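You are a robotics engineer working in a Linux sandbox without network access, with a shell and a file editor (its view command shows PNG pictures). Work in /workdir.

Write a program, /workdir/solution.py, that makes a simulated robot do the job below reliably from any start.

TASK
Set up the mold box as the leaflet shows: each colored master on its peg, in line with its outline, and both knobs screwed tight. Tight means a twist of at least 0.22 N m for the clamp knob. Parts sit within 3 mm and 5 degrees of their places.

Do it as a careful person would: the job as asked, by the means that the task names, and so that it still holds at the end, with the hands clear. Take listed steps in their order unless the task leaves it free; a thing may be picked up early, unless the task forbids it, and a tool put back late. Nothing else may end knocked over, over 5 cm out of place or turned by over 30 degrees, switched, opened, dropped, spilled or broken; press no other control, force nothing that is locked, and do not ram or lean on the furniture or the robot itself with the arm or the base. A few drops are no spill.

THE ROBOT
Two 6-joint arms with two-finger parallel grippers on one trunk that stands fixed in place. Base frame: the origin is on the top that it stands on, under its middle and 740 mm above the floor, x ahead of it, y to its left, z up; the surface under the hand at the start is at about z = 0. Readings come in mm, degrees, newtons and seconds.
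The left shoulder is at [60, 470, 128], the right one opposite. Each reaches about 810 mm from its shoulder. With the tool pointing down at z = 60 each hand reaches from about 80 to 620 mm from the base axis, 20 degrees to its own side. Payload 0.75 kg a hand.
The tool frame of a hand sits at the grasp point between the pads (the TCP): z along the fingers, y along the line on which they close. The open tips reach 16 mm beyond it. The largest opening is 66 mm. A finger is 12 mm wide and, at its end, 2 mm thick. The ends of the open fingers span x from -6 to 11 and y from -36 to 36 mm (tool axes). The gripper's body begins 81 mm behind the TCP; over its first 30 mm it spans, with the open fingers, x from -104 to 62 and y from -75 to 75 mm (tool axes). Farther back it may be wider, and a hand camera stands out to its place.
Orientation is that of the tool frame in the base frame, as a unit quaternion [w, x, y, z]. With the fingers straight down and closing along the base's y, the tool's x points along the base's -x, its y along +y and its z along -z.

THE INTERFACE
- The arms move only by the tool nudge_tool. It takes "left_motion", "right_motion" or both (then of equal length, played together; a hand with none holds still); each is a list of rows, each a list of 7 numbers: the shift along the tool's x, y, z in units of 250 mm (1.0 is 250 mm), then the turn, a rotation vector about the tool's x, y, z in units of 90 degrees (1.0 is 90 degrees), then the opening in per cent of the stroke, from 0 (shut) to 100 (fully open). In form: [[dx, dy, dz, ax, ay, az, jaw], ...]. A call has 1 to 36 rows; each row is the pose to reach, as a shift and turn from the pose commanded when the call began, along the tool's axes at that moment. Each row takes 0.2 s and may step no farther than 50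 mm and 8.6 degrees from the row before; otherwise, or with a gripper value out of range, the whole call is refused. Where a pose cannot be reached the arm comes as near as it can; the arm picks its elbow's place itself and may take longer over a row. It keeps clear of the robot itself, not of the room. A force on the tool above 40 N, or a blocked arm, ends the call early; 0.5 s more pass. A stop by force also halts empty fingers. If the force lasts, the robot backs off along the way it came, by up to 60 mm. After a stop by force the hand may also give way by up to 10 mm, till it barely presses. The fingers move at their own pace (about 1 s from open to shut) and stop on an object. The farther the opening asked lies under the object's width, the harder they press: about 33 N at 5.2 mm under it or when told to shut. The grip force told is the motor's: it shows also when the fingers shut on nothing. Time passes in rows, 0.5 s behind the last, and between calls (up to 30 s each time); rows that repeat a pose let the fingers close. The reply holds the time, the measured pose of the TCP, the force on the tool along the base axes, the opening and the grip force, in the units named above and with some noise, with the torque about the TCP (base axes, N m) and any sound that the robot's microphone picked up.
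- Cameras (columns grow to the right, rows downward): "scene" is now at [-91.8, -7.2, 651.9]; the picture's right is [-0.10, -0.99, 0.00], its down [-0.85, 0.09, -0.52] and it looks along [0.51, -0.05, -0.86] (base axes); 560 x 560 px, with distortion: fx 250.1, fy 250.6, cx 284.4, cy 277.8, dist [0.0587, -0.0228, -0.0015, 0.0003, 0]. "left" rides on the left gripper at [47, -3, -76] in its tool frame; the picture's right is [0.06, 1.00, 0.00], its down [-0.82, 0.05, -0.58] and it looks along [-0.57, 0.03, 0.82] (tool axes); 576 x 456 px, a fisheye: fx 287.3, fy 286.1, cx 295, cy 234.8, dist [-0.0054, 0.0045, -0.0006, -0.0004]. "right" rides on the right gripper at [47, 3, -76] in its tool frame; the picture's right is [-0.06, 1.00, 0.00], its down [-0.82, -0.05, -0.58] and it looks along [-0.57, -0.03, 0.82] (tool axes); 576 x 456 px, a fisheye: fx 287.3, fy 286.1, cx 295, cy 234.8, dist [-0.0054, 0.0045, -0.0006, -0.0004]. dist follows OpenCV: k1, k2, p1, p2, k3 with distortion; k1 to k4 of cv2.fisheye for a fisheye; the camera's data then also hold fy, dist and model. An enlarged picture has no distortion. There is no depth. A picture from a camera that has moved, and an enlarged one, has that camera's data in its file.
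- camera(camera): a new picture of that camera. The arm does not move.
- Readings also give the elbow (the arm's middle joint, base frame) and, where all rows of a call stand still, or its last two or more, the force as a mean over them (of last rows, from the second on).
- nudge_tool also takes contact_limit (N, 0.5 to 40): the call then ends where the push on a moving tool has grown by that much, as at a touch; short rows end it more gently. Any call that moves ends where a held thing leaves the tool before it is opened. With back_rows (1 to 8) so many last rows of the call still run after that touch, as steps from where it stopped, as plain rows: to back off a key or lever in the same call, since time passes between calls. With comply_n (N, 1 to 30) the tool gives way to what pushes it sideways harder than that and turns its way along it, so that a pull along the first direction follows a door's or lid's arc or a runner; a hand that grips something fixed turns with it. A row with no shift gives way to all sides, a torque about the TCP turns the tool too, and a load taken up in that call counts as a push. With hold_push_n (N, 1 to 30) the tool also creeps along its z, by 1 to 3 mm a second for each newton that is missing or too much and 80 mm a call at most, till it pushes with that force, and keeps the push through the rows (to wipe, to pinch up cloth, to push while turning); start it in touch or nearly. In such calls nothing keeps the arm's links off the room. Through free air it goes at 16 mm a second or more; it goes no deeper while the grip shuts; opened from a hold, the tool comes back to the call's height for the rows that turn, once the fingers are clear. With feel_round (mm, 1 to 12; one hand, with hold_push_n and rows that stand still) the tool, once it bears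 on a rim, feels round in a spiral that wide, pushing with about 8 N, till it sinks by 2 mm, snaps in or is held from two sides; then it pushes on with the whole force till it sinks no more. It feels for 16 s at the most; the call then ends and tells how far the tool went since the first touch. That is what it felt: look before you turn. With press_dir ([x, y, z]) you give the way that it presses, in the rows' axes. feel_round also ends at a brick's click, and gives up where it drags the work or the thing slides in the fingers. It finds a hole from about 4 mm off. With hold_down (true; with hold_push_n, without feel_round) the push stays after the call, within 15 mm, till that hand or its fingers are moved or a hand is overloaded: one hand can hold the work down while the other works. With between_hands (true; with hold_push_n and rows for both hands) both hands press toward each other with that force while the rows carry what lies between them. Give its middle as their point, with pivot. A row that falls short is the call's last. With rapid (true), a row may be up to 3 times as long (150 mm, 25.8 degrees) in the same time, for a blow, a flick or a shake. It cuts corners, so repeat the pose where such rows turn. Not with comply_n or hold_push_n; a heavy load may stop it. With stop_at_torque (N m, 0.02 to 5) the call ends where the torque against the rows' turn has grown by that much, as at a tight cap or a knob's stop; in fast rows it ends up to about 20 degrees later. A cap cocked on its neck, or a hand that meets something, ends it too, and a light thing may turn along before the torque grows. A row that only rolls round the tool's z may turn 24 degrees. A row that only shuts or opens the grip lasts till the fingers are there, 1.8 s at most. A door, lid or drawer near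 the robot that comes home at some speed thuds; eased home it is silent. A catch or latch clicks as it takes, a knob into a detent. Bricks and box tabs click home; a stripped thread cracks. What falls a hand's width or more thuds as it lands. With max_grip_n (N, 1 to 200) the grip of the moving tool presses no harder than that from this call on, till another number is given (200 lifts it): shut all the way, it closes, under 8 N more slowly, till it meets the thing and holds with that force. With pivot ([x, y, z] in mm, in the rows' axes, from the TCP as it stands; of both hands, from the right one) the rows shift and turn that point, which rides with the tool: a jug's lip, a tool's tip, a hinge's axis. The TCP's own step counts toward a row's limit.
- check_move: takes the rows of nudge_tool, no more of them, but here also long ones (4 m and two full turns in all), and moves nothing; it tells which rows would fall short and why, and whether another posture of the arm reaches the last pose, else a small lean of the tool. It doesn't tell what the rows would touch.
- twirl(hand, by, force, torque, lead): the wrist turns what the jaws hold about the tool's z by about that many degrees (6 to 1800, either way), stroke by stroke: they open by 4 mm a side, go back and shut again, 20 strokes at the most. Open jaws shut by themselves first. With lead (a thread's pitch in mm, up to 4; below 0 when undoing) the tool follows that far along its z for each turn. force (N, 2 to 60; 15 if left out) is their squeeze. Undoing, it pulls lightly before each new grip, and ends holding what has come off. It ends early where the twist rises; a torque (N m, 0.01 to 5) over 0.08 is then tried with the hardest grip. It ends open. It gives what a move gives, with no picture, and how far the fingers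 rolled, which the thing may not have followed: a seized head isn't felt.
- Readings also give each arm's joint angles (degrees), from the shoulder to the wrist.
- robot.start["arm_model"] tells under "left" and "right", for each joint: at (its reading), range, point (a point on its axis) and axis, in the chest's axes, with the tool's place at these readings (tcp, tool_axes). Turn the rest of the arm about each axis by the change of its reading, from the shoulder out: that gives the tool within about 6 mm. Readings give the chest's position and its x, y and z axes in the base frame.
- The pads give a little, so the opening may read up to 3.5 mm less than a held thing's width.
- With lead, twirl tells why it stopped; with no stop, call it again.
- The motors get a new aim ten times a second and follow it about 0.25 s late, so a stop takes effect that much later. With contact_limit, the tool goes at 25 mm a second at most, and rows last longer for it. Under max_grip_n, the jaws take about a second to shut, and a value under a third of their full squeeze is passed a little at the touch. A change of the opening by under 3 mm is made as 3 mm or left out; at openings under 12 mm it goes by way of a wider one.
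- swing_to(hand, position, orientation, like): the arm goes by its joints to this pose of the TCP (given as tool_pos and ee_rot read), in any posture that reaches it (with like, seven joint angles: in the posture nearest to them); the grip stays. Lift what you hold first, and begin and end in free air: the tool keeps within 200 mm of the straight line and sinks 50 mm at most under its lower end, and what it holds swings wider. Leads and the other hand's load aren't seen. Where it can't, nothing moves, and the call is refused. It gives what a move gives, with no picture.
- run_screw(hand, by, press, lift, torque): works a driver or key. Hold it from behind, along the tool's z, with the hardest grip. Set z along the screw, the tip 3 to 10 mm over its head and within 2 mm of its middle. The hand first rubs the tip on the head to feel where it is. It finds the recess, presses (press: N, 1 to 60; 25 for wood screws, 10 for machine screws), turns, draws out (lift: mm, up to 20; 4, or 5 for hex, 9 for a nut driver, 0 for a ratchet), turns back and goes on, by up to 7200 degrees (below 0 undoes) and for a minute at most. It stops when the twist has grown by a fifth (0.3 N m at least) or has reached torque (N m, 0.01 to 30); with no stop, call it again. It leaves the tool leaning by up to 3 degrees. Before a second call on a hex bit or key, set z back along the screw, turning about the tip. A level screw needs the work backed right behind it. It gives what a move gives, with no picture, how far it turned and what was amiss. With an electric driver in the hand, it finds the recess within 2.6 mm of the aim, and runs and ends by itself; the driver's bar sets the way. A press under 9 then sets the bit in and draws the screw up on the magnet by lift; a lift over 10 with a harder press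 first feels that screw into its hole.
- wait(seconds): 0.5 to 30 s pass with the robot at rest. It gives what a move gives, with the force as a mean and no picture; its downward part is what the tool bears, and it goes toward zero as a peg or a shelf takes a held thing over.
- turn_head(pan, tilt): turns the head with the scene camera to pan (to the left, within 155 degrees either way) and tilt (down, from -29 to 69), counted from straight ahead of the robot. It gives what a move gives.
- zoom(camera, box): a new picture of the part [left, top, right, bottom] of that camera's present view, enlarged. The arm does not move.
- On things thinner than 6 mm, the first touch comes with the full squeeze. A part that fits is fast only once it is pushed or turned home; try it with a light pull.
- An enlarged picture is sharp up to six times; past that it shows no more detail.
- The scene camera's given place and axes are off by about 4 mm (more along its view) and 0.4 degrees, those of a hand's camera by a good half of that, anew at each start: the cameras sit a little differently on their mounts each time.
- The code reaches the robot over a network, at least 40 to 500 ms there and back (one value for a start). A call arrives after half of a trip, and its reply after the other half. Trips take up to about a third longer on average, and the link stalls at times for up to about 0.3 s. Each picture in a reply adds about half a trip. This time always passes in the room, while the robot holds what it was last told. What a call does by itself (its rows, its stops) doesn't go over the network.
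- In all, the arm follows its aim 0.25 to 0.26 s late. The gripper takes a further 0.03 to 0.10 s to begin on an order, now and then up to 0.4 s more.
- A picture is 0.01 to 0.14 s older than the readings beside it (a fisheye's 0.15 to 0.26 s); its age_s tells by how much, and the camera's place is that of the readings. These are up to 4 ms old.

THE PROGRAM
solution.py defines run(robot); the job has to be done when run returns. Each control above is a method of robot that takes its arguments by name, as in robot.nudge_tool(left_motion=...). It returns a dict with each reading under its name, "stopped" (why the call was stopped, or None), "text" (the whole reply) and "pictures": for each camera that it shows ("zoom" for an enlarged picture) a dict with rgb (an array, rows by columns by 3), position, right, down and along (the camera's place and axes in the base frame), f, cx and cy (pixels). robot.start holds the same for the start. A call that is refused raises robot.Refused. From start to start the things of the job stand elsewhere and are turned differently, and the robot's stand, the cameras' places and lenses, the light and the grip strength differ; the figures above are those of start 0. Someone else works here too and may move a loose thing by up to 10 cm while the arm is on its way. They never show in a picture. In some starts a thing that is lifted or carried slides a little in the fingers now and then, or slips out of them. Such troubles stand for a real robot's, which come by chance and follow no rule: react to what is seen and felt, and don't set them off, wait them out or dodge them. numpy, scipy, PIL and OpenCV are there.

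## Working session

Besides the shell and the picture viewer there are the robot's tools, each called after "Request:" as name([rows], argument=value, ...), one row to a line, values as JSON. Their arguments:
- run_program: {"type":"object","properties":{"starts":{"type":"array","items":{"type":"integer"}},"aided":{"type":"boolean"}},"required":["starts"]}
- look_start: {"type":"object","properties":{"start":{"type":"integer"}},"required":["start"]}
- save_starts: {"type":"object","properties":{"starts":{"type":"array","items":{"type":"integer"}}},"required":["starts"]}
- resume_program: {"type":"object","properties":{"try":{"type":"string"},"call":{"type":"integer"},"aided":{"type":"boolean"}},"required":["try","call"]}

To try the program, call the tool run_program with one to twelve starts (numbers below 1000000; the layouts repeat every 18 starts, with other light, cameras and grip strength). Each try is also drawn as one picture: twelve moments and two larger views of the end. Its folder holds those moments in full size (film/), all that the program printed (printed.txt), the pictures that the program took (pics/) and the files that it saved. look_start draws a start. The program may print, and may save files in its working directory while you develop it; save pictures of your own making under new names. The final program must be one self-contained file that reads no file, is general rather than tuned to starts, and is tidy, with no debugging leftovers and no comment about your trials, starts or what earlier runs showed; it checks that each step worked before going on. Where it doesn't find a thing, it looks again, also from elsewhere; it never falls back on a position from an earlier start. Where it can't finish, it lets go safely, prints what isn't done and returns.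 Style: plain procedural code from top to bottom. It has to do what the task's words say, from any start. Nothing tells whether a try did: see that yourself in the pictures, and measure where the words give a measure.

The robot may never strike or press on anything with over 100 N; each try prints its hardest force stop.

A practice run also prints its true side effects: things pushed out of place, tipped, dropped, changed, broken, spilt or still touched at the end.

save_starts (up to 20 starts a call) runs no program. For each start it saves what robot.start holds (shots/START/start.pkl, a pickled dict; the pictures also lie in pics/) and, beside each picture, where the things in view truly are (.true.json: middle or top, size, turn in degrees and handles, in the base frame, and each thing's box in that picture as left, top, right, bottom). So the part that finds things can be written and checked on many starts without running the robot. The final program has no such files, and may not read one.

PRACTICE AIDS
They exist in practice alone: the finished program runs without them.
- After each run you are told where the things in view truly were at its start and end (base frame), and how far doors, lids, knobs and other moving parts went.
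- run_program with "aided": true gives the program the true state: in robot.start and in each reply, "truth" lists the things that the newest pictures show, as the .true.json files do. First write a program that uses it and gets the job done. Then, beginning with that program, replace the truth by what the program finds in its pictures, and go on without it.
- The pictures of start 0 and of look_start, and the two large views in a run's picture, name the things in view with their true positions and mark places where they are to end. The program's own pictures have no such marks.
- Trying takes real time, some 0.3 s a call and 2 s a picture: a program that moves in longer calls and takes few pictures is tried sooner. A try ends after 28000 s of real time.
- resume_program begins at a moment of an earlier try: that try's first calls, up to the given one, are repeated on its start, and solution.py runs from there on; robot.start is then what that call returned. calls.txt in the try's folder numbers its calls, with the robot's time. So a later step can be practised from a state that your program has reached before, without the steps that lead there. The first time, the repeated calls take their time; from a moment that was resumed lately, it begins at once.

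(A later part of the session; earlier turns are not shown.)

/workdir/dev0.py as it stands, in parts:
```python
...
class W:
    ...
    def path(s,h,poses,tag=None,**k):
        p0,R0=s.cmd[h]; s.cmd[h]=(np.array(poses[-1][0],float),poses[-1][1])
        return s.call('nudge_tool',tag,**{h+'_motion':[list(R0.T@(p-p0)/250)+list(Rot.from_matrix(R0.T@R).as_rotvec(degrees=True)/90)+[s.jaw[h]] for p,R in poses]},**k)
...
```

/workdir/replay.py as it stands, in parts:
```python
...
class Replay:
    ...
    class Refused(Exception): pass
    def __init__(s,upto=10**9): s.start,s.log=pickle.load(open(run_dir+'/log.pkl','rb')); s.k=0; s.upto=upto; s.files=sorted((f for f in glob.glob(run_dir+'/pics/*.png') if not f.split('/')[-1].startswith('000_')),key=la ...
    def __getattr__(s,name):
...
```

```bash
cd /workdir && sed -n 1080,1450p solution.py
```

```text
                cost, turned = easiest_turn(arm, kind, at, way["hold"], 30, way["width"] + spare, obstacles)
                if cost < 3 or (cost < np.inf and spare == 9):
                    ways.append(dict(way, arm=arm, spare=spare, start=turned, cost=way["cost"] + cost + (18 - spare) / 6))
                    break
    return sorted(ways, key=lambda way: way["cost"])


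def direct_way(name, ways, goal):
    """The easiest of the ways that also brings the thing to the goal, or None."""
    kind, obstacles, best = things[name]["kind"], obstacles_but(name), {"cost": np.inf}
    for way in ways:
        if way["cost"] < best["cost"]:
            cost, turned = easiest_turn(way["arm"], kind, goal, way["hold"], ENTRY[kind] + 10, way["width"] + 7, obstacles)
            if way["cost"] + 1.5 * cost < best["cost"]:
                best = dict(way, cost=way["cost"] + 1.5 * cost, to=turned)
    return best if best["cost"] < np.inf else None


def nearest_arm(T):
    return min(arms.values(), key=lambda arm: length(T[:3, 3] - arm["points"][1]))


def seating_way(name, ways, seat):
    """Like direct_way; a knob has to be held upright, by the hand that turns it."""
    if things[name]["kind"] == "knob":
        ways = [way for way in ways if way["arm"] is nearest_arm(seat) and tilt_of(way["hold"] @ DOWN) < 1]
    return direct_way(name, ways, seat)


def free_spots(name):
    """Poses on the bare table that both hands reach, each with how cramped it is, the roomiest first."""
    kind, obstacles, spots = things[name]["kind"], obstacles_but(name), []
    for x in range(80, 441, 20):
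        for y in range(-240, 241, 30):
            far = max(length((x, y) - arm["points"][1, :2]) for arm in arms.values())
            awkward = (max(far - 520, 0) / 45) ** 2 + (max(150 - length((x, y)), 0) / 25) ** 2
            for spot in all_round((x, y), 360 / SYMMETRY[kind], step=45) if far < 640 else []:
                points = moved(spot, SKINS[kind][::6])
                space = min(distance(body, T, points) - margin for body, T, margin, _ in obstacles)
                if space > 9:
                    spots.append(((25 / min(space, 45)) ** 2 + awkward, spot))
    return sorted(spots, key=lambda entry: entry[0])


def relay_way(name, ways, seat):
    """A way to a free place on the table from where the thing can be brought to its seat, or None."""
    best = None
    for crowding, spot in free_spots(name)[:40]:
        if best and best["cost"] < crowding + 2.5:
            break
        first = direct_way(name, ways, spot)
        second = first and seating_way(name, ways_to_take(name, spot), seat)
        if second and (best is None or first["cost"] + second["cost"] + crowding < best["cost"]):
            best = dict(first, cost=first["cost"] + second["cost"] + crowding)
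    return best


def handover_way(giver):
    """How the other hand can take over what this one holds, by a usual grip and low over a free place; or None."""
    name, first, best = giver["load"], inv(giver["held"]), {"cost": np.inf}
    kind, places = things[name]["kind"], []
    obstacles = [(body, T, margin + 18, ends) for body, T, margin, ends in obstacles_but(name)]
    for _, spot in free_spots(name):
        if len(places) < 8 and all(length(spot[:3, 3] - place) > 70 for place in places):
            places.append(spot[:3, 3])
    middle, hand = corners(BODIES[kind]).mean(0), gripper_body(giver["width"])
    for way, turned in product(holds_of(GRIPS[kind]), turns_of(kind, np.eye(4))):
        second, opening = turned @ way["hold"], way["width"] + 18
        apart = room(flat(z=500) @ second, opening, [obstacle(hand, flat(z=500) @ first, 0)])
        if apart < 3 or way["cost"] + (10 / apart) ** 2 > best["cost"]:
            continue
        up = -unit(first[:3, 2] + second[:3, 2])
        level = pose(turn(unit(np.cross(up, (0, 0, 1))) * np.arccos(up[2]))) @ flat(*-middle)
        for at in (T @ level for place in places for T in all_round(place, 360, (90, 150), 30)):
            cost = way["cost"] + (10 / apart) ** 2 + at[2, 3] / 100 + awkwardness(giver, at @ first, 70, 60, obstacles)
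            if cost < best["cost"]:
                cost += awkwardness(other_arm(giver), at @ second, 70, opening, obstacles)
            if cost < best["cost"]:
                best = dict(way, hold=second, arm=other_arm(giver), spare=18, start=at, cost=cost)
    return best if best["cost"] < np.inf else None


def travel(arm, goal):
    """Takes the tool over the other things to the goal, as low as is safe."""
    end, start = joints_for(arm, goal), real(arm, arm["target"])
    if end is None:
        return False
    other = other_arm(arm)
    obstacles = obstacles_but(arm["load"]) + [obstacle(gripper_body(other["width"]), real(other, other["q"]), 0)]
    load = moved(arm["held"], SKINS[things[arm["load"]]["kind"]]) if arm["load"] else None
    step, best = 24.0 if arm["load"] else 36.0, (-np.inf, None)
    for detour, rise in product((False, True), (0, 20, 40, 65, 100, 150, -50, -100)):
        top = max(max(start[2, 3], goal[2, 3]) + rise, min(start[2, 3], goal[2, 3]))
        stops = [joints_for(arm, within_reach(arm, raised(T, top - T[2, 3]))) for T in (start, goal)]
        if detour and stops[0] is not None and stops[1] is not None:
            middle = real(arm, (stops[0] + stops[1]) / 2)
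            middle[:2, 3] = 270, (start[1, 3] + goal[1, 3]) / 2
            stops.insert(1, joints_for(arm, within_reach(arm, middle)))
        if any(q is None for q in stops):
            continue
        across = [q for a, b in zip(stops, stops[1:]) for q in line(arm, a, b, step)]
        space = min(room(real(arm, q), max(arm["jaw"], arm["width"]), obstacles, load) for q in across)
        if space - abs(rise) / 50 > best[0]:
            best = (space - abs(rise) / 50, line(arm, arm["target"], stops[0], step) + across + line(arm, stops[-1], end, step))
        if space > 16:
            break
    return best[0] > 0 and play(arm, best[1] + [end, end])


# ---------------------------------------------------------------- handling

def rest_pose(arm):
    return flat(300, 400 * SIDES[arm["hand"]], 240) @ DOWN


def park(arm):
    """Takes the hand out of the way, and renews its command if a stop has blurred that."""
    if length(real(arm, arm["target"])[:3, 3] - rest_pose(arm)[:3, 3]) > 40:
        arm["fix"] = np.eye(4)
        if not travel(arm, rest_pose(arm)):
            glide(arm, within_reach(arm, raised(real(arm, arm["target"]), 130)))
            arm["lost"] = True
    if arm["lost"]:
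        swing(arm, joints_for(arm, rest_pose(arm)))


def park_both():
    for arm in arms.values():
        park(arm)


def calibrate(arm):
    """Looks at the plate from several sides to learn where the arm truly is."""
    side, middle, sighted = SIDES[arm["hand"]], things["plate"]["at"][:3, 3], 0
    park(other_arm(arm))
    for x, y, z, yaw, roll, pitch in ((0, 50, 150, -30, 0, 0), (-30, 70, 140, -120, -12, 0), (10, 40, 130, -190, 0, 12),
                                      (-50, 20, 170, -80, 15, -10), (20, 60, 130, 10, 0, -14), (-20, 50, 130, 70, 10, 0)):
        tool = flat(*(middle + (x, y * side, z)), yaw * side) @ DOWN @ pose(turn(np.radians([roll * side, pitch, 0])))
        if travel(arm, within_reach(arm, tool)):
            sighted += sight_plate(arm, hand_view(arm), search=35 if sighted < 3 else 10)
    return sighted >= 3


def sight_thing(arm, name):
    """Takes the pose of a thing that lies about where expected from the hand camera."""
    thing, view = things[name], hand_view(arm)
    bodies, known = (STANDING, belief((8, 8, 2), (0.8, 0.8, 8))) if tilt_of(thing["at"]) < 4 else (BODIES, belief((8, 8, 4), 4))
    found = fit([view], bodies[thing["kind"]], thing["at"], known, bodies_but(name), search=13, turns=(-12, -6, 0, 6, 12))
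    if found["share"] > 0.4 and found["share"] * found["number"] > 10:
        thing["at"] = found["at"]
        return True
    return False


def sight_from_afar(arm, name, hold):
    """Looks for the thing from farther off, where the hand's shadow falls elsewhere."""
    for lean in (-16, 16):
        tool = within_reach(arm, things[name]["at"] @ hold @ tipped(pitch=lean) @ flat(z=-130))
        if room(tool, 66, obstacles_but()) > 12 and travel(arm, tool) and sight_thing(arm, name):
            return travel(arm, within_reach(arm, backed(things[name]["at"] @ hold, 75)))
    return False


def holding(arm):
    return arm["width"] > 3


def sight_load(arm, views):
    """Measures how the held thing sits in the fingers, where it may have slid."""
    tool, kind, others = real(arm, arm["q"]), things[arm["load"]]["kind"], bodies_but(arm["load"])
    twist = 0.6 if kind in FLAT_SIDED else 5
    found = fit(views, BODIES[kind], tool @ arm["held"], belief((1.5, 1.5, 0.8), (0.5, 1.0, twist), tool), others,
                search=6, turns=(-8, -4, 0, 4, 8))
    for down, pitch in product((0, 5, -5), (0, -5, 5, -11, 11)) if found["share"] < 0.35 else []:
        slide = flat(3, 0, 8 + down) @ pose(turn([0, np.radians(pitch), 0])) @ flat(-3, 0, -8)
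        slid = fit(views[::-1], BODIES[kind], tool @ slide @ arm["held"], belief((6, 2, 6), (0.8, 4, twist), tool), others,
                   search=8 * len(views))
        if slid["share"] > max(found["share"], 0.5) and slid["number"] > found["number"]:
            found = slid
    if found["share"] > 0.3 and found["number"] > 20:
        arm["held"] = inv(tool) @ found["at"]
        return True
    return False


def let_go(arm, spare=7.0, straight=False):
    """Opens the fingers a little and draws them out of the way: upward, or straight back."""
    if arm["load"]:
        things[arm["load"]]["at"] = real(arm, arm["q"]) @ arm["held"]
    set_jaws(arm, arm["width"] + 2 + spare)
    arm["load"], tool = None, real(arm, arm["target"])
    glide(arm, within_reach(arm, tool @ flat(z=-70) if straight else backed(tool, 40)), 5, 1.1)


def pick(name, way):
    """Looks at the thing from close by, grips it and lifts it, from where it lies or out of the other hand."""
    arm, other, thing, hold = way["arm"], other_arm(way["arm"]), things[name], way["hold"]
    if not other["load"]:
        park(other)
    arm.update(fix=np.eye(4), jaw=way["width"] + way["spare"])
    thing.update(at=way["start"], doubtful=True, misses=thing["misses"] + 1)
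    height = 45 if thing["kind"] in OUTLINES else 75
    if not travel(arm, within_reach(arm, backed(thing["at"] @ hold, height))):
        return False
    if not (sight_thing(arm, name) or other["load"] or sight_from_afar(arm, name, hold)):
        return False
    tool = thing["at"] @ hold
    outward = (backed(tool, 1) - tool)[:3, 3]
    clear = ((moved(thing["at"], corners(BODIES[thing["kind"]])) - moved(tool, (3, 0, 16))) @ outward).max() + 8
    if not (settle(arm, backed(tool, min(clear, height)), 1.5) and glide(arm, tool, 3, 1.15)):
        return False
    set_jaws(arm, 0)
    if not -6 < arm["width"] - way["width"] < 3:
        let_go(arm, 16)
        return False
    off = gap(np.eye(4), inv(tool) @ real(arm, arm["q"])) * (1, 0, 1, 0, 1, thing["kind"] not in FLAT_SIDED)
    if other["load"]:
        let_go(other, 12, straight=True)
        park(other)
    arm.update(load=name, held=inv(hold @ stepped(np.eye(4), off)))
    thing.update(slot=None, seated=False, doubtful=False, trail=[], misses=0)
    return glide(arm, backed(tool, 30), 4, 1.1)


def set_down(arm, spot):
    """Stands the held thing on the table."""
    if not (travel(arm, raised(spot, 25) @ inv(arm["held"])) and holding(arm)):
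        return False
    sight_load(arm, [hand_view(arm)])
    settle(arm, raised(spot, 12) @ inv(arm["held"]), 2)
    glide(arm, raised(spot, -5) @ inv(arm["held"]), 2, 1.1)
    let_go(arm, 12)
    return True


def stand_on_table(arm):
    """Stands the held thing upright on a free place, if the hand can."""
    name = arm["load"]
    obstacles = obstacles_but(name)
    for _, spot in free_spots(name)[:150]:
        cost, turned = easiest_turn(arm, things[name]["kind"], spot, inv(arm["held"]), 30, arm["width"] + 14, obstacles)
        if not holding(arm) or (cost < 10 and set_down(arm, turned)):
            break


def hand_over(arm):
    """Passes the held thing to the other hand, which takes it by a usual grip."""
    way = handover_way(arm)
    if way and travel(arm, way["start"] @ inv(arm["held"])) and holding(arm):
        sight_load(arm, [hand_view(arm)])
        pick(arm["load"], dict(way, start=real(arm, arm["q"]) @ arm["held"]))
    if arm["load"]:
        park(other_arm(arm))


def unload(arm):
    """Frees the hand: what it still holds goes upright onto the table, or else back to where it lay."""
    thing = things[arm["load"]]
    lay = thing["at"]
    stand_on_table(arm)
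    if arm["load"] and holding(arm):
        hand_over(arm)
    if arm["load"] and holding(arm):
        set_down(arm, lay)
    if arm["load"] and not holding(arm):
        stop = place_under(thing["kind"], real(arm, arm["q"]) @ arm["held"])[:2, 3]
        back = lay[:2, 3] - stop
        places = [stop + unit(back) * min(way, length(back)) for way in (70, 0, 150)]
        thing.update(at=None, doubtful=True, trail=[flat(*place, 0, yaw_of(lay)) for place in places])
        arm["load"] = None
        glide(arm, within_reach(arm, raised(real(arm, arm["target"]), 40)), 8)
    elif not any(each["load"] for each in arms.values()):
        thing.update(doubtful=True, trail=[place_under(thing["kind"], thing["at"])])


def unload_both():
    """Frees both hands, also where one passes its load to the other; False if that fails."""
    for arm in [*arms.values()] * 2:
        if arm["load"]:
            unload(arm)
    return not any(arm["load"] for arm in arms.values())


def line_up(arm, hover):
    """Holds the load just over its place, going by the plate and the load in the same pictures."""
    kind = things[arm["load"]]["kind"]
    for _ in range(3):
        views = [hand_view(arm)]
        if not holding(arm):
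            return False
        sight_plate(arm, views[0]) or sight_plate(arm, views[0], search=12)
        if kind not in OUTLINES:
            views.append(scene_view(hover[:3, 3], 140))
        if not sight_load(arm, views) and kind not in OUTLINES:
            return False
        off = gap(real(arm, arm["q"]) @ arm["held"], hover)
        if length(off[:2]) < 0.6 and length(off[3:]) < 0.01:
            break
        if not settle(arm, hover @ inv(arm["held"]), 0.6, 4):
            return False
        if length(off[:2]) < 2.5 and length(off[3:]) < 0.02:
            break
    return True


def press_home(arm, seat):
    """Lowers the load onto its seat with a light push, feeling round where it sticks; True if it got there."""
    def offset():
        return (real(arm, arm["q"]) @ arm["held"] - seat)[:3, 3]

    kind, width = things[arm["load"]]["kind"], arm["width"]
    sweep = np.array((3.0, 1.3) if "wall" in kind else (1.9, 1.9))
    left, stuck = offset()[2], 0
    while stuck < (1 if left < 2.8 else 4):
        feel = stuck + (kind == "frame" and left > ENTRY[kind] - 4)
        goal = raised(seat, max(left - (5 if feel else 13), -7))
        parts = np.linspace(0, 1, 33)[1:] if feel else []
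        shifts = [flat(*sweep * (feel + 0.5) / 1.5 * np.sin(np.pi * t) ** 0.5 * ring(1, 1, 1080 * t + 120 * feel)[0], 0,
                       0.6 * feel * np.sin(4 * np.pi * t)) for t in parts]
        path = [joints_for(arm, goal @ shift @ inv(arm["held"])) for shift in [np.eye(4)] + shifts]
        if any(q is None for q in path):
            return False
        if not play(arm, shaken(line(arm, arm["target"], path[0], 1.8) + path + [path[-1]] * 2, 1.2) + [path[-1]]):
            return False
        if (kind == "frame" and arm["width"] > width + 0.9) or (kind == "knob" and length(offset()[:2]) > 3.6):
            return False
        stuck = 0 if offset()[2] < left - 2.5 else stuck + 1
        left = offset()[2]
    return -5 < left < 2.8 and holding(arm)


def put(arm, seat):
    """Brings the held thing to its seat and lets it go there."""
    kind = things[arm["load"]]["kind"]
    if kind == "knob":
        # a push makes the soft arm creep outward, so the aim is a little inward
        inward = flat(*0.5 * unit(arm["points"][1, :2] - seat[:2, 3]))
        seat = inward @ flat(*seat[:3, 3], yaw_of(round_stud(arm, seat, STROKE / 2) @ arm["held"]))
    hover = raised(seat, ENTRY[kind] + 7)
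    if not travel(arm, within_reach(arm, raised(hover, 8) @ inv(arm["held"]))):
        return False
    for _ in range(1 if kind == "knob" else 2 if kind in PEGS else 3):
        if not (line_up(arm, hover) and settle(arm, raised(seat, ENTRY[kind] + 2.5) @ inv(arm["held"]), 0.7, 2)):
            return False
        if press_home(arm, seat) and (kind != "knob" or start_thread(arm, seat)):
            let_go(arm, 16 if kind == "knob" else 7)
            return True
        here = real(arm, arm["target"])
        glide(arm, raised(here, hover[2, 3] - (here @ arm["held"])[2, 3]), 4, 1.2)
        travel(arm, hover @ inv(arm["held"]))
    return False


def is_at(name, seat, at):
    """Whether the thing at this pose sits on its seat."""
    kind = things[name]["kind"]
    off, askew = at[:3, 3] - seat[:3, 3], wrap(yaw_of(at) - yaw_of(seat), 360 / SYMMETRY[kind])
    return length(off[:2]) < 2.4 and abs(off[2]) < 3.3 and tilt_of(at) < 4 and (abs(askew) < 2.8 or kind == "knob")


def check_seat(arm, name, seat):
    """Looks from close by whether the thing is on its seat; a knob has shown that by withstanding the pull."""
    thing = things[name]
    if thing["kind"] == "knob":
        thing.update(at=seat, seated=True)
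        return
    views = [hand_view(arm)]
    sight_plate(arm, views[0])
    if thing["kind"] not in OUTLINES:
        views.append(scene_view(seat[:3, 3], 140))
    known = belief((2, 2, 0.7), (0.8, 0.8, 5)) if thing["kind"] in PEGS else belief(2, (1.5, 1.5, 5))
```

```bash
cd /workdir && sed -n 1450,1808p solution.py
```

```text
    known = belief((2, 2, 0.7), (0.8, 0.8, 5)) if thing["kind"] in PEGS else belief(2, (1.5, 1.5, 5))
    found = fit(views, STANDING[thing["kind"]], seat, known, bodies_but(name), search=5, turns=(-8, -4, 0, 4, 8))
    if found["share"] > 0.35 and is_at(name, seat, found["at"]):
        thing.update(at=found["at"] if thing["kind"] in MARKS else seat, seated=True)
    else:
        thing["doubtful"] = True


def find_near_seat(name, seat):
    """With the hands away: whether the head camera finds the thing on or about its seat."""
    thing, others, known = things[name], bodies_but(name), belief((4, 4, 1), (1, 1, 8))
    kind = thing["kind"]
    view = scene_view(seat[:3, 3], 40 if kind in OUTLINES else 130)
    found = fit([view], STANDING[kind], seat, known, others, search=4, turns=(-4, 0, 4))
    if found["share"] < 0.25 and found["expected"] > 60:
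        thing.update(seated=False, doubtful=True)
    if found["share"] < 0.6 and kind in OUTLINES:
        guesses = all_round(seat[:3, 3], 360 / SYMMETRY[kind], (seat[2, 3],), 16)
        found = identify(view, STANDING[kind], guesses, others, 8, (-4, 0, 4), known)
    if found["share"] < 0.55 or found["number"] < 40:
        return False
    seated = is_at(name, seat, found["at"])
    thing.update(at=seat if seated else found["at"], seated=seated, doubtful=False)
    return True


def review_seats():
    """Makes sure that what was seated still is, as far as the head camera sees it."""
    park_both()
    for name, thing in things.items():
        if thing["seated"] and thing["kind"] != "knob":
            find_near_seat(name, thing["at"])


def views_over(place):
    """Two pictures of the place from above by a hand camera, best with their wide side along its x."""
    obstacles = obstacles_but()
    yaws = sorted(range(-180, 180, 45), key=lambda yaw: abs(wrap(yaw_of(place) + yaw)) + 5 * abs(abs(yaw) - 90))
    for back, arm, yaw in product((0, 50), (nearest_arm(place), other_arm(nearest_arm(place))), yaws):
        over = flat(*back * unit(arm["points"][1, :2] - place[:2, 3])) @ place @ flat(yaw=yaw)
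        tools = [over @ tipped(pitch=lean) @ flat(z=170 - back / 2) @ DOWN for lean in (8, -16)]
        if all(joints_for(arm, tool) is not None and room(tool, 66, obstacles) > 12 for tool in tools):
            park(other_arm(arm))
            arm.update(fix=np.eye(4), jaw=66.0)
            views = [hand_view(arm) for tool in tools if travel(arm, tool)]
            if views:
                return views
    return []


def likely_places(name):
    """Where a lost thing may be: under the way it was carried, where it was, and where its colour shows."""
    thing = things[name]
    size = 10 if thing["kind"] in OUTLINES else 25
    yield from thing["trail"]
    if thing["at"] is not None:
        yield place_under(thing["kind"], thing["at"])
    park_both()
    yield from (flat(*place) for place in blobs(scene_view(), name, size, 10, 4))
    for arm in arms.values():
        side = SIDES[arm["hand"]]
        for x, y, yaw in ((330, 250, 0), (200, 220, -130), (250, 80, -70)):
            park(other_arm(arm))
            if travel(arm, within_reach(arm, flat(x, y * side, 170, yaw * side) @ DOWN)):
                yield from (flat(*place) for place in blobs(hand_view(arm), name, size, 10, 2))


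def find_fallen(name):
    """Looks from close by for a thing that may lie in any way; a find counts if a look from right over it agrees."""
    thing, looked = things[name], []
    for place in likely_places(name):
        if any(length((place - other)[:3, 3]) < 35 for other in looked):
            continue
        looked.append(place)
        for _ in range(2):
            views = views_over(place)
            found = views and find_tumbled(name, views, place)
            if not found:
                break
            place = place_under(thing["kind"], found["at"])
        else:
            at = found["at"]
            level = thing["kind"] in OUTLINES and tilt_of(at) < 8 and at[2, 3] < 4
            thing.update(at=flat(*at[:3, 3], yaw_of(at)) if level else at, slot=None)
            sight_racked(views)
            return True
    return False


def look_again(name, seat):
    """Looks for a thing that is not where it was: with the head camera if it should be upright, else from close by."""
    thing, found = things[name], False
    if thing["misses"] < 3:
        park_both()
        if thing["slot"] is not None:
            found = find_rack(scene_view())
        else:
            upright = thing["kind"] in OUTLINES and not thing["trail"]
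            found = find_near_seat(name, seat) or (upright and find_part(name, scene_view()))
    thing["doubtful"] = not (found or find_fallen(name))
    return not thing["doubtful"]


def review_table():
    """Finds the loose parts anew, since someone may have moved one."""
    park_both()
    view = scene_view()
    for name, thing in things.items():
        if thing["kind"] in OUTLINES and not thing["seated"] and thing["at"] is not None and thing["at"][2, 3] < 8:
            close, known = scene_view(thing["at"][:3, 3], 30), belief((10, 10, 2), (0.3, 0.3, 8))
            found = fit([close], STANDING[thing["kind"]], thing["at"], known, bodies_but(name), search=14)
            if found["share"] < 0.4:
                find_part(name, view)


def bring(name, seat):
    """Takes a part to its seat or, where one grip does not serve, to a free place on the table."""
    thing = things[name]
    if any(arm["lost"] for arm in arms.values()):
        park_both()
    ways = ways_to_take(name, thing["at"])
    way, relay = seating_way(name, ways, seat), None
    if ways and (way is None or way["cost"] > 8):
        review_table()
        relay = relay_way(name, ways_to_take(name, thing["at"]), seat)
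    if relay and (way is None or relay["cost"] + 4 < way["cost"]):
        if pick(name, relay):
            set_down(relay["arm"], relay["to"])
    elif way is None:
        ways = ways_to_take(name, thing["at"], rescue_holds(thing["kind"]))
        thing["doubtful"] = not (ways and pick(name, ways[thing["misses"] % len(ways)]))
    elif pick(name, way) and put(way["arm"], way["to"]):
        check_seat(way["arm"], name, way["to"])


def seat_all(seats):
    """Works on the first part that is not on its seat till all are; gives one that could not be seated, or None."""
    while True:
        name = next((name for name in seats if not things[name]["seated"]), None)
        if name is None:
            return None
        thing = things[name]
        thing["tries"] += 1
        fallen = thing["at"] is None
        if thing["tries"] > 12 or ((thing["doubtful"] or fallen) and not look_again(name, seats[name])):
            return name
        if fallen:
            review_seats()
        elif not thing["seated"]:
            bring(name, seats[name])
        if not unload_both():
            return name


# ---------------------------------------------------------------- the knobs

STROKE = 6 * 360 / SYMMETRY["knob"]
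KNOB_HOLD = grip_pose((0, 0, 7.5, 90, 33.5), 0) @ flat(0.7)
# twists in N m above the wrist's own friction
SNUG, TIGHT, FIRM = 0.15, 0.28, 0.42


def round_stud(arm, stud, angle, height=0.0):
    """The tool's pose for turning a knob on this stud; the angle counts from the middle of the wrist's range."""
    hold = inv(arm["held"]) if arm["load"] else KNOB_HOLD
    away = stud[:2, 3] - arm["points"][1, :2]
    yaw = np.degrees(np.arctan2(away[1], away[0])) + angle - yaw_of(hold @ DOWN)
    return flat(*stud[:3, 3] + (0, 0, height), yaw) @ hold


def wrist_angle(arm):
    return np.degrees(arm["target"][5] + arm["error"][5]) * SIDES[arm["hand"]]


def roll(arm, stud, end, height=0.0, step=7.9, **options):
    """Turns the tool about the stud, on to the angle end; False if it was stopped."""
    angles = np.linspace(wrist_angle(arm), end, 2 + int(abs(end - wrist_angle(arm)) / step))[1:]
    path = [joints_for(arm, round_stud(arm, stud, angle, height)) for angle in angles]
    return all(q is not None for q in path) and play(arm, path + path[-1:], **options)


def withstands_pull(arm, seat):
    """Tries the held knob with a light pull, and sets it back."""
    before, angle, fast = real(arm, arm["q"])[2, 3], wrist_angle(arm), True
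    for pull in (0, 3, 6, 9, 12):
        glide(arm, round_stud(arm, seat, angle, pull), 3)
        fast = real(arm, arm["q"])[2, 3] < before + 3 and holding(arm)
        if not fast or arm["push"] < -14:
            break
    glide(arm, round_stud(arm, seat, angle, 0 if fast else -3), 3, 1.0)
    return fast


def start_thread(arm, seat):
    """Lets the knob right itself on its stud, takes it anew and turns it on; True once the thread holds it."""
    glide(arm, round_stud(arm, seat, STROKE / 2, -1), 3, 1.0)
    for _ in range(3):
        set_jaws(arm, 52)
        roll(arm, seat, STROKE / 2)
        settle(arm, round_stud(arm, seat, STROKE / 2, -1.5), 0.7, 2)
        set_jaws(arm, 0)
        if not 30 < arm["width"] < 36:
            return False
        roll(arm, seat, -STROKE / 2, -6, stop_at_torque=0.45)
        if withstands_pull(arm, seat):
            return True
    return False


def off_stud(arm, stud):
    return length((real(arm, arm["q"]) @ inv(KNOB_HOLD) - stud)[:3, 3])


def reach_knob(arm, stud):
    """Sets the open fingers round the knob on this stud, unless they are there."""
    if off_stud(arm, stud) < 8:
        return True
    park(other_arm(arm))
    arm["jaw"] = 52.0
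    if not travel(arm, round_stud(arm, stud, 0, 45)):
        return False
    sight_plate(arm, hand_view(arm))
    return (roll(arm, stud, STROKE / 2, 45) and settle(arm, round_stud(arm, stud, STROKE / 2, 28), 1.5)
            and glide(arm, round_stud(arm, stud, STROKE / 2), 3, 1.15))


def grip_knob(arm, stud):
    """Turns the open hand back and shuts it on the knob."""
    if not (reach_knob(arm, stud) and roll(arm, stud, STROKE / 2) and settle(arm, round_stud(arm, stud, STROKE / 2), 1.2, 2)):
        return False
    set_jaws(arm, 0)
    return 30 < arm["width"] < 36


def release_knob(arm, stud):
    """Takes the twist and the push off the knob and opens the hand."""
    if arm["jaw"] == 0:
        glide(arm, round_stud(arm, stud, wrist_angle(arm) + 1.5), 4)
        set_jaws(arm, 52)


def run_down(stud):
    """Screws the knob down to about 1 mm over the frame, and notes the twist of the free-running wrist."""
    arm, twists = nearest_arm(stud), []
    while len(twists) < 5 and grip_knob(arm, stud) and roll(arm, stud, -STROKE / 2, -3, stop_at_torque=0.5):
        twists.append(arm["twist"])
        release_knob(arm, stud)
    release_knob(arm, stud)
    arm["idle"] = np.median(twists) if twists else 0.15
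    return len(twists) > 0


def tighten(stud, wanted):
    """Turns the knob in short steps till the twist is as wanted or the fingers slip; gives the twist that it stood twice."""
    arm, twists, done = nearest_arm(stud), [0.0, 0.0], False
    for _ in range(8):
        if done or not grip_knob(arm, stud):
            break
        while not done and wrist_angle(arm) > 20 - STROKE / 2 and arm["width"] > 30 and off_stud(arm, stud) < 5:
            roll(arm, stud, wrist_angle(arm) - (7 if twists[-1] > 0.09 else 20), step=5)
            twists.append(arm["twist"] - arm["idle"])
            done = sorted(twists)[-2] >= wanted or sum(twist > 0.2 for twist in twists) >= 7
        release_knob(arm, stud)
    release_knob(arm, stud)
    return sorted(twists)[-2]


# ---------------------------------------------------------------- the job

def begin(robot):
    things.clear()
    job.update({"robot": robot, "scene fix": np.eye(4)})
    arms.update({hand: new_arm(robot.start, hand) for hand in SIDES})
    take_readings(robot.start)
    add_thing("mast", "mast", np.eye(4))
    for hand, arm in arms.items():
        add_thing(hand + " foot", "arm foot", flat(*arm["points"][0, :2]))
        swing(arm, joints_for(arm, rest_pose(arm)))


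def survey():
    """Finds the plate and what stands round it; False without the plate."""
    pan, tilt = job["robot"].start["head pan, tilt"]
    for aside in (12, -12, 0, None):
        if find_plate():
            break
        if aside is None:
            return False
        job["robot"].turn_head(pan=pan + aside, tilt=tilt)
    view = scene_view()
    find_leaflet(view) or find_leaflet(scene_view())
    add_thing("rack", "rack", None)
    for name, y in (("short wall 1", -63), ("long wall 1", -21), ("short wall 2", 21), ("long wall 2", 63)):
        add_thing(name, name[:-2], None)
        things[name]["slot"] = flat(0, y, 6)
    find_rack(view) or find_rack(scene_view())
    for name in ("frame", *PEGS, "knob 1", "knob 2"):
        add_thing(name, name.split()[0], None)
        find_part(name, view) or find_part(name, scene_view())
    add_thing("rest", "rest", None if things["frame"]["at"] is None else raised(things["frame"]["at"], -REST_HEIGHT))
    return True


def build_box():
    """Does the leaflet's steps in their order; gives what is not done, or None."""
    if not survey():
        return "the base plate was not found, so nothing was set up"
    for hand, arm in arms.items():
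        if not (calibrate(arm) or calibrate(arm)):
            return f"the {hand} camera did not find the base plate, so nothing was set up"
    plate = things["plate"]["at"]
    seats = {kind: plate @ flat(*peg, 16) for kind, peg in PEGS.items()}
    missing = seat_all(seats)
    if not missing:
        review_seats()
        seats.update({"long wall 2": plate @ flat(0, 54.5, 10), "long wall 1": plate @ flat(0, -54.5, 10),
                      "short wall 2": plate @ flat(74.5, 0, 10, 90), "short wall 1": plate @ flat(-74.5, 0, 10, 90),
                      "frame": plate @ flat(0, 0, 55)})
        missing = seat_all(seats)
    if missing:
        return f"the {things[missing]['kind']} is not in its place, and the steps after it are left"

    # one knob tightened alone would lever the frame up, so both go on first and are tightened in turn
    studs = sorted((plate @ flat(x, 0, 63) for x in STUDS), key=lambda stud: stud[1, 3])
    knobs = sorted(("knob 1", "knob 2"), key=lambda name: 0 if things[name]["at"] is None else things[name]["at"][1, 3])
    for name, stud in zip(knobs, studs):
        if seat_all({name: raised(stud, 6.6)}) or not (run_down(stud) or run_down(stud)):
            return "a knob is not on its stud, and the knobs are not tightened"
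    tighten(studs[1], SNUG)
    twists = [tighten(studs[0], FIRM)]
    for stud in studs[::-1] * 3:
        twists.append(tighten(stud, FIRM))
        if len(twists) > 2 and min(twists[-2:]) >= TIGHT:
            break
    else:
        return "the knobs did not get tight"
    review_seats()
    return next((f"the {things[name]['kind']} has left its place" for name in seats if not things[name]["seated"]), None)


def clear_hands():
    unload_both()
    for arm in arms.values():
        if holding(arm) and arm["jaw"] == 0:
            let_go(arm, 16)
        park(arm)


def run(robot):
    try:
        begin(robot)
        left = build_box()
    except robot.Refused as refusal:
        left = f"the robot refused a move ({refusal})"
    try:
        clear_hands()
    except robot.Refused as refusal:
        left = f"{left or 'the box is set up'}; the hands are not clear ({refusal})"
    print(f"Not done: {left}." if left else "The mold box is set up and both knobs are tight.")
```

```bash
cd /workdir && head -60 runs/039_start78/calls.txt; ls runs/039_start78/pics | head -30; ls runs/039_start78/film
```

```text
1 2.2 s swing_to
2 3.5 s swing_to
3 3.6 s camera
4 4.6 s zoom
5 5.3 s camera
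6 6.2 s zoom
7 15.4 s zoom
8 19.1 s zoom
9 19.8 s zoom
10 20.9 s zoom
11 21.5 s zoom
12 23.3 s zoom
13 25.1 s zoom
14 29.5 s nudge_tool
15 29.6 s camera
16 34.3 s nudge_tool
17 34.4 s camera
18 39.0 s nudge_tool
19 39.1 s camera
20 44.6 s nudge_tool
21 44.8 s camera
22 49.5 s nudge_tool
23 49.6 s camera
24 53.4 s nudge_tool
25 53.6 s camera
26 60.8 s nudge_tool
27 64.5 s nudge_tool
28 64.7 s camera
29 69.4 s nudge_tool
30 69.5 s camera
31 74.0 s nudge_tool
32 74.2 s camera
33 82.3 s nudge_tool
34 82.5 s camera
35 87.4 s nudge_tool
36 87.5 s camera
37 91.3 s nudge_tool
38 91.5 s camera
39 98.8 s nudge_tool
40 100.9 s nudge_tool
41 101.1 s camera
42 105.9 s nudge_tool
43 108.5 s nudge_tool
44 110.2 s nudge_tool
45 112.9 s nudge_tool
46 117.7 s nudge_tool
47 117.8 s camera
48 122.6 s nudge_tool
49 127.0 s nudge_tool
50 131.5 s nudge_tool
51 136.0 s nudge_tool
52 136.1 s camera
53 140.9 s nudge_tool
54 145.4 s nudge_tool
55 149.9 s nudge_tool
56 154.3 s nudge_tool
57 158.8 s nudge_tool
58 161.7 s nudge_tool
59 163.7 s nudge_tool
60 171.7 s nudge_tool
000_left.json
000_left.png
000_right.json
000_right.png
000_scene.json
000_scene.png
003_scene.json
003_scene.png
004_zoom.json
004_zoom.png
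005_scene.json
005_scene.png
006_zoom.json
006_zoom.png
007_zoom.json
007_zoom.png
009_zoom.json
009_zoom.png
010_zoom.json
010_zoom.png
011_zoom.json
011_zoom.png
013_zoom.json
013_zoom.png
014_zoom.json
014_zoom.png
015_zoom.json
015_zoom.png
018_left.json
018_left.png
00_0s.png
01_50s.png
02_123s.png
03_182s.png
04_293s.png
05_465s.png
06_748s.png
07_939s.png
08_1165s.png
09_1362s.png
10_1686s.png
11_1993s.png
```

```bash
cd /workdir && mkdir -p sheets && cat > sheet039.py <<'E'
import sys,glob,os,cv2,numpy as np
for s in range(78,88):
    d=f'runs/039_start{s}'
    fs=sorted(glob.glob(d+'/pics/*.png'))
    seq=[os.path.basename(f)[:-4] for f in fs]
    print(s,len(fs),' '.join(x.split('_')[1][0].upper() for x in seq))
    hand=[f for f in fs if f.endswith(('left.png','right.png'))][14:]
    tiles=[]
    for f in hand:
        im=cv2.imread(f); im=cv2.resize(im,(216,171),interpolation=cv2.INTER_AREA)
        cv2.putText(im,os.path.basename(f)[:5],(3,14),0,0.5,(0,255,255),1)
        tiles.append(im)
    while len(tiles)%9: tiles.append(np.zeros_like(tiles[0]))
    cv2.imwrite(f'sheets/h{s}.png',np.vstack([np.hstack(tiles[i:i+9]) for i in range(0,len(tiles),9)]))
ends=[]
for s in range(78,88):
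    f=sorted(glob.glob(f'runs/039_start{s}/film/11_*.png'))[0]
    im=cv2.imread(f); im=cv2.resize(im,(400,int(400*im.shape[0]/im.shape[1])),interpolation=cv2.INTER_AREA)
    cv2.putText(im,str(s),(3,20),0,0.7,(0,255,255),2); ends.append(im)
cv2.imwrite('sheets/ends.png',np.vstack([np.hstack(ends[:5]),np.hstack(ends[5:])]))
E
python3 sheet039.py
```

```text
78 124 L R S S Z S Z Z Z Z Z Z Z Z L L L L L L R R R R R R R R R R R R R R R L L L L R R R Z Z Z Z L L Z L Z L Z L Z L Z L Z L Z R R R R R R Z R Z R Z L L Z L Z L Z S Z Z L L R R Z R Z R Z L L Z L Z L Z R R Z R Z R Z R R R L L L L R L R Z Z Z Z Z Z Z Z Z
79 136 L R S S Z S Z Z Z Z Z Z Z Z Z Z L L L L L L R R R R R R R R R R S Z Z Z Z Z R R R R R R R R Z R R R R Z R R R R Z R R R R R R R Z S Z R R R R Z Z Z Z L L Z L Z L Z L L Z L Z S Z Z L L R R Z R Z R Z L L Z L Z R R Z R Z R Z S Z Z L L R R R R L L L L R L R Z Z Z Z Z Z Z Z Z
80 112 L R S S Z S Z Z Z Z Z Z Z Z Z L L L L L L R R R R R R R R R R R R R R R L L L L R R R R Z Z Z Z L L Z L Z L Z L L Z L Z L Z L L Z L Z L Z L L Z L Z L Z R R Z R Z R Z S Z Z L L R R R R S Z L L L L L L R L R Z Z Z Z Z Z Z Z Z
81 110 L R S S Z S Z Z Z Z Z Z Z Z L L L L L L R R R R R R R R R R R R R R R R R R R R R Z S Z R R R R Z Z Z Z L L Z L Z L Z L L Z L Z L Z L L Z L Z L Z L L Z L Z R R Z R Z R Z S Z Z L L R R R R R L L L R L R Z Z Z Z Z Z Z Z Z
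82 127 L R S S Z S Z Z Z Z Z Z Z Z L L L L L L R R R R R R R R R R R R R R Z R R R R R R R R L L L L L Z L L L L L R R R R R R R R R Z Z Z Z L L Z L Z L Z L Z L Z L L Z L Z L Z L L Z L Z L L Z L Z R R Z R Z R Z S Z Z L L R R R R L L L L R L R Z Z Z Z Z Z Z Z Z
83 115 L R S S Z S Z Z Z Z Z Z Z Z Z Z L L L L L L R R R R R R R R R Z S Z R R R R R R R R R R R R R R R R R Z Z Z Z L L Z L Z L L Z L Z L Z L Z L Z L Z L Z S Z Z L L R R Z R Z L L Z L Z R R Z R Z R R R R L L L L R L R Z Z Z Z Z Z Z Z Z
84 117 L R S S Z S Z Z Z Z Z Z Z Z Z Z Z L L L L L L R R R R R R L L L L L L L R R R R R R R R Z Z Z Z L L Z L Z L Z L L Z L Z L Z L L Z L Z L Z L L Z L Z L Z R R Z R Z R Z S Z Z L L R R R R Z R R R R R R R R L L L L R L R Z Z Z Z Z Z Z Z Z
85 114 L R S S Z S Z Z Z Z Z Z Z Z L L L L L L R R R R R R R R R R R R R Z S Z R R R R L L L L R R R R Z Z Z Z L L Z L Z L Z L L Z L Z L Z L L Z L Z L L Z L Z L Z R R Z R Z R Z S Z Z L L R R R R S Z L L L L L L R L R Z Z Z Z Z Z Z Z Z
86 114 L R S S Z S Z Z Z Z Z Z Z Z L L L L L L R R R R R R R R R R R R R R R R R R R R R R Z Z Z Z L L Z L Z L Z L L Z L Z L Z S Z Z L L R R Z R Z R Z L L Z L Z L Z L Z R R Z R Z R Z S Z Z L L L R R R R L L L L R L R Z Z Z Z Z Z Z Z Z
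87 99 L R S S Z S Z Z Z Z Z Z Z Z L L L L L L R R R R R R L L L L R R R R R R R R R R R R R Z Z Z Z L L Z L Z L Z L L Z L Z L Z L L Z L Z L Z L L Z L Z L Z R R Z R Z R R R R L L L R L R Z Z Z Z Z Z Z Z Z
```

View /workdir/sheets/ends.png

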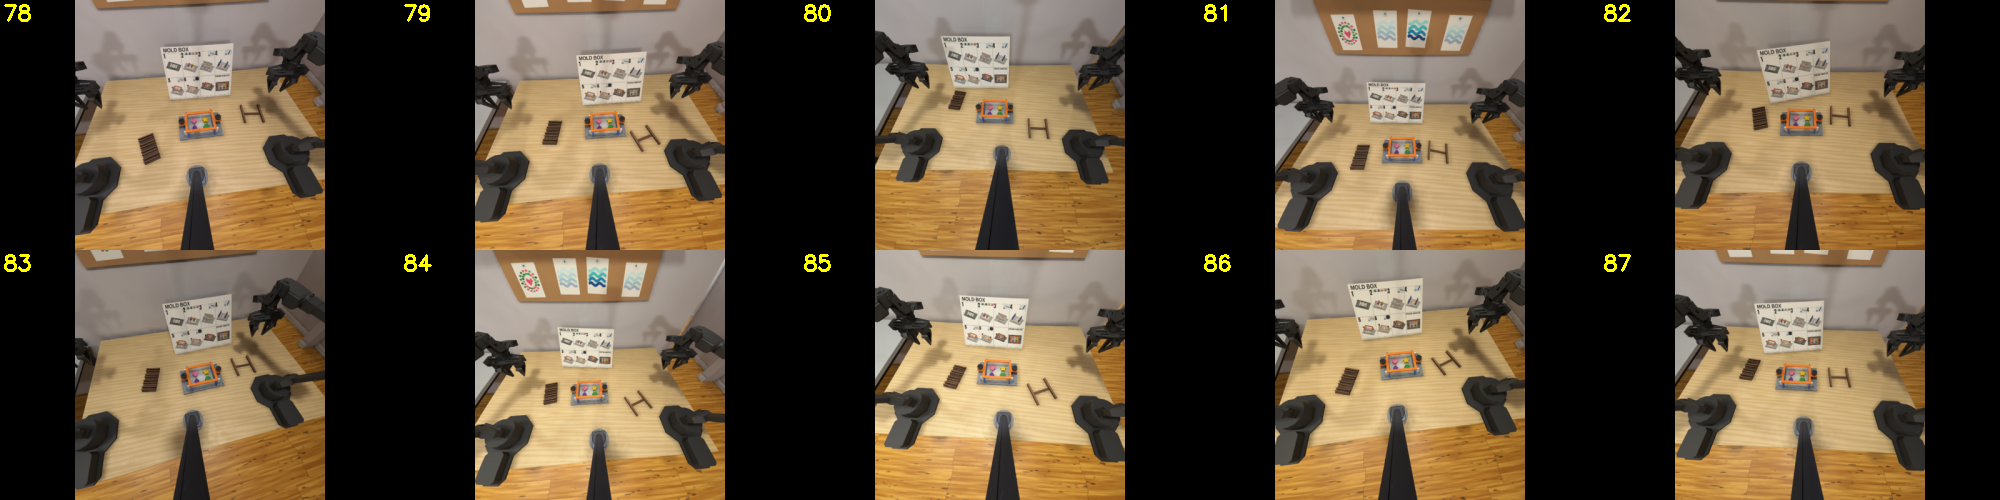

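View /workdir/sheets/h78.png

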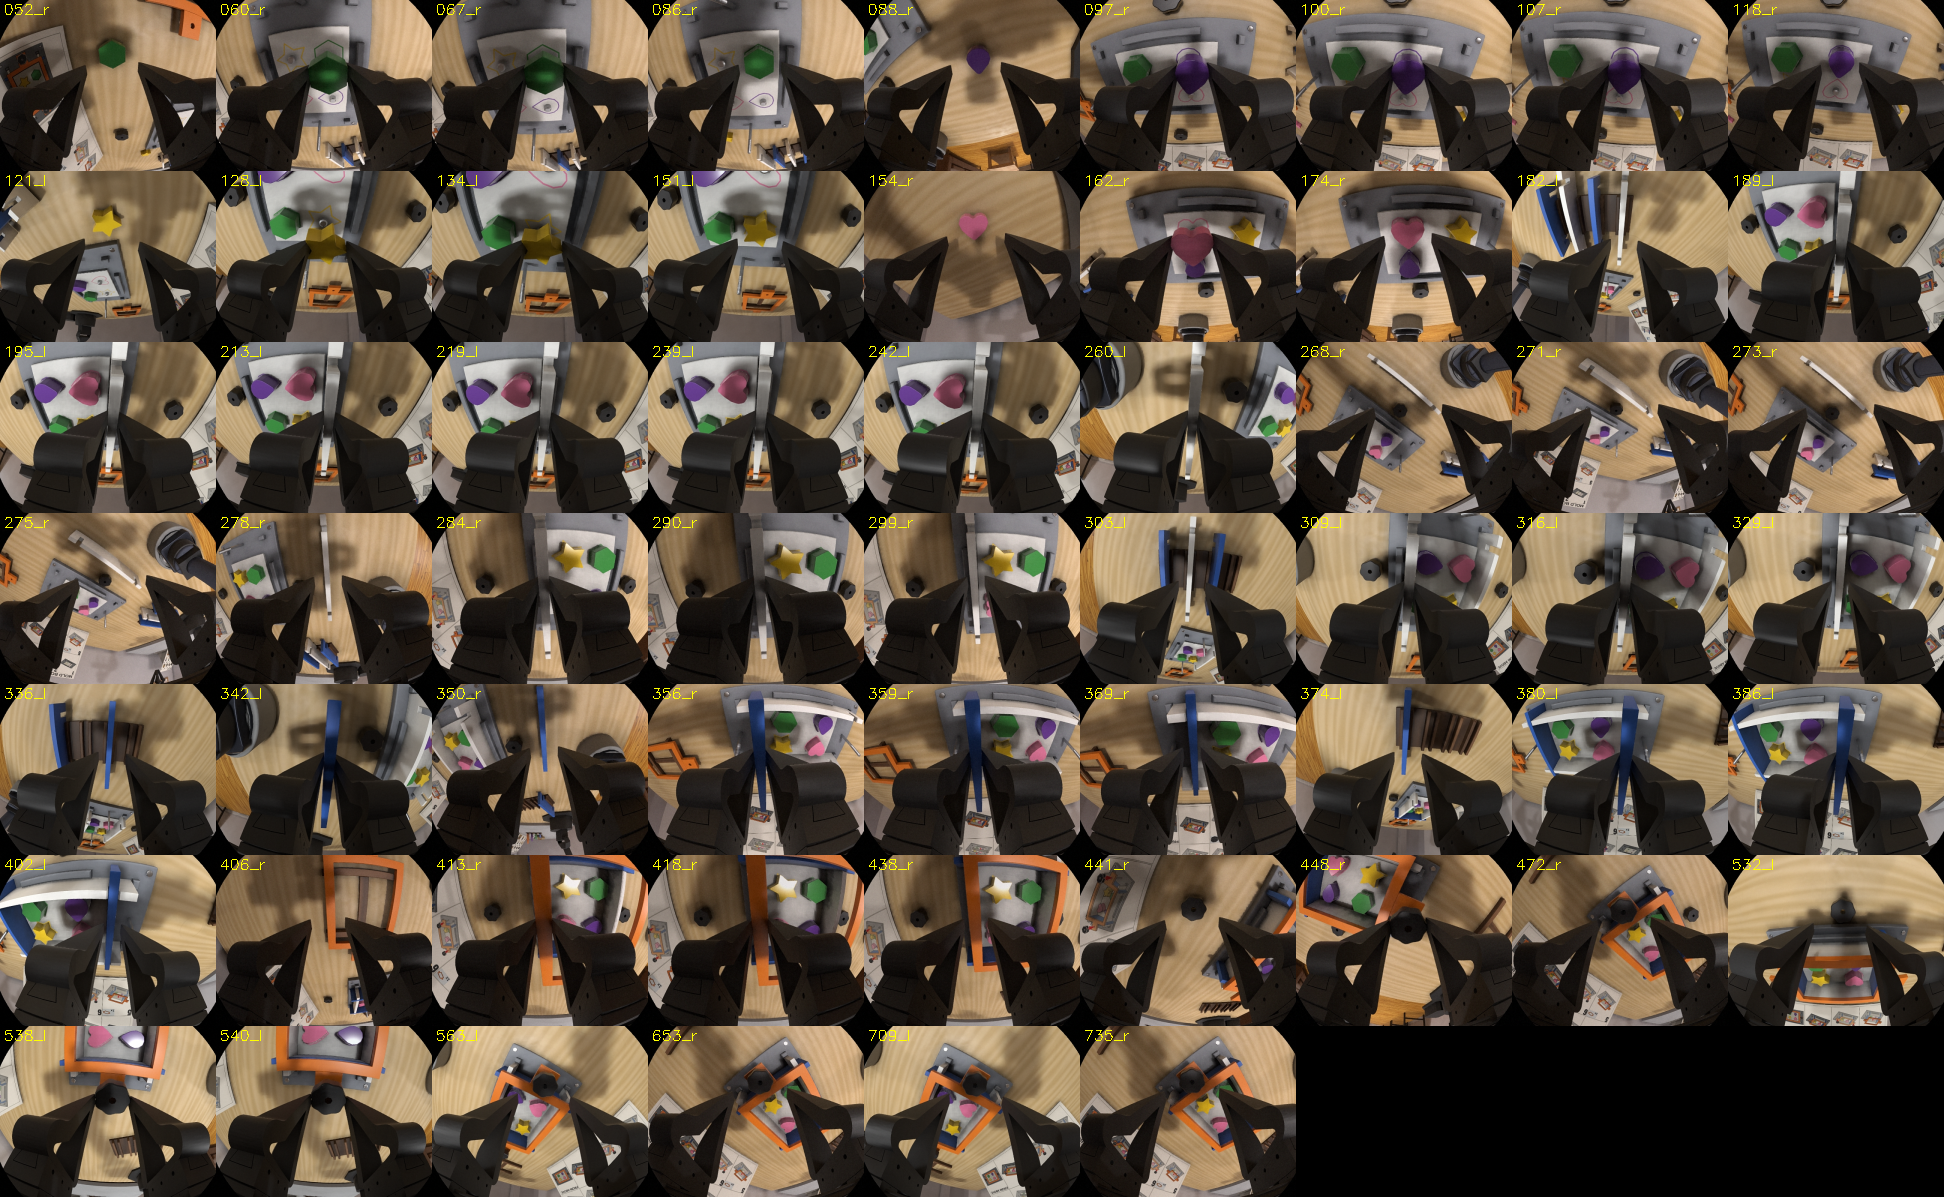

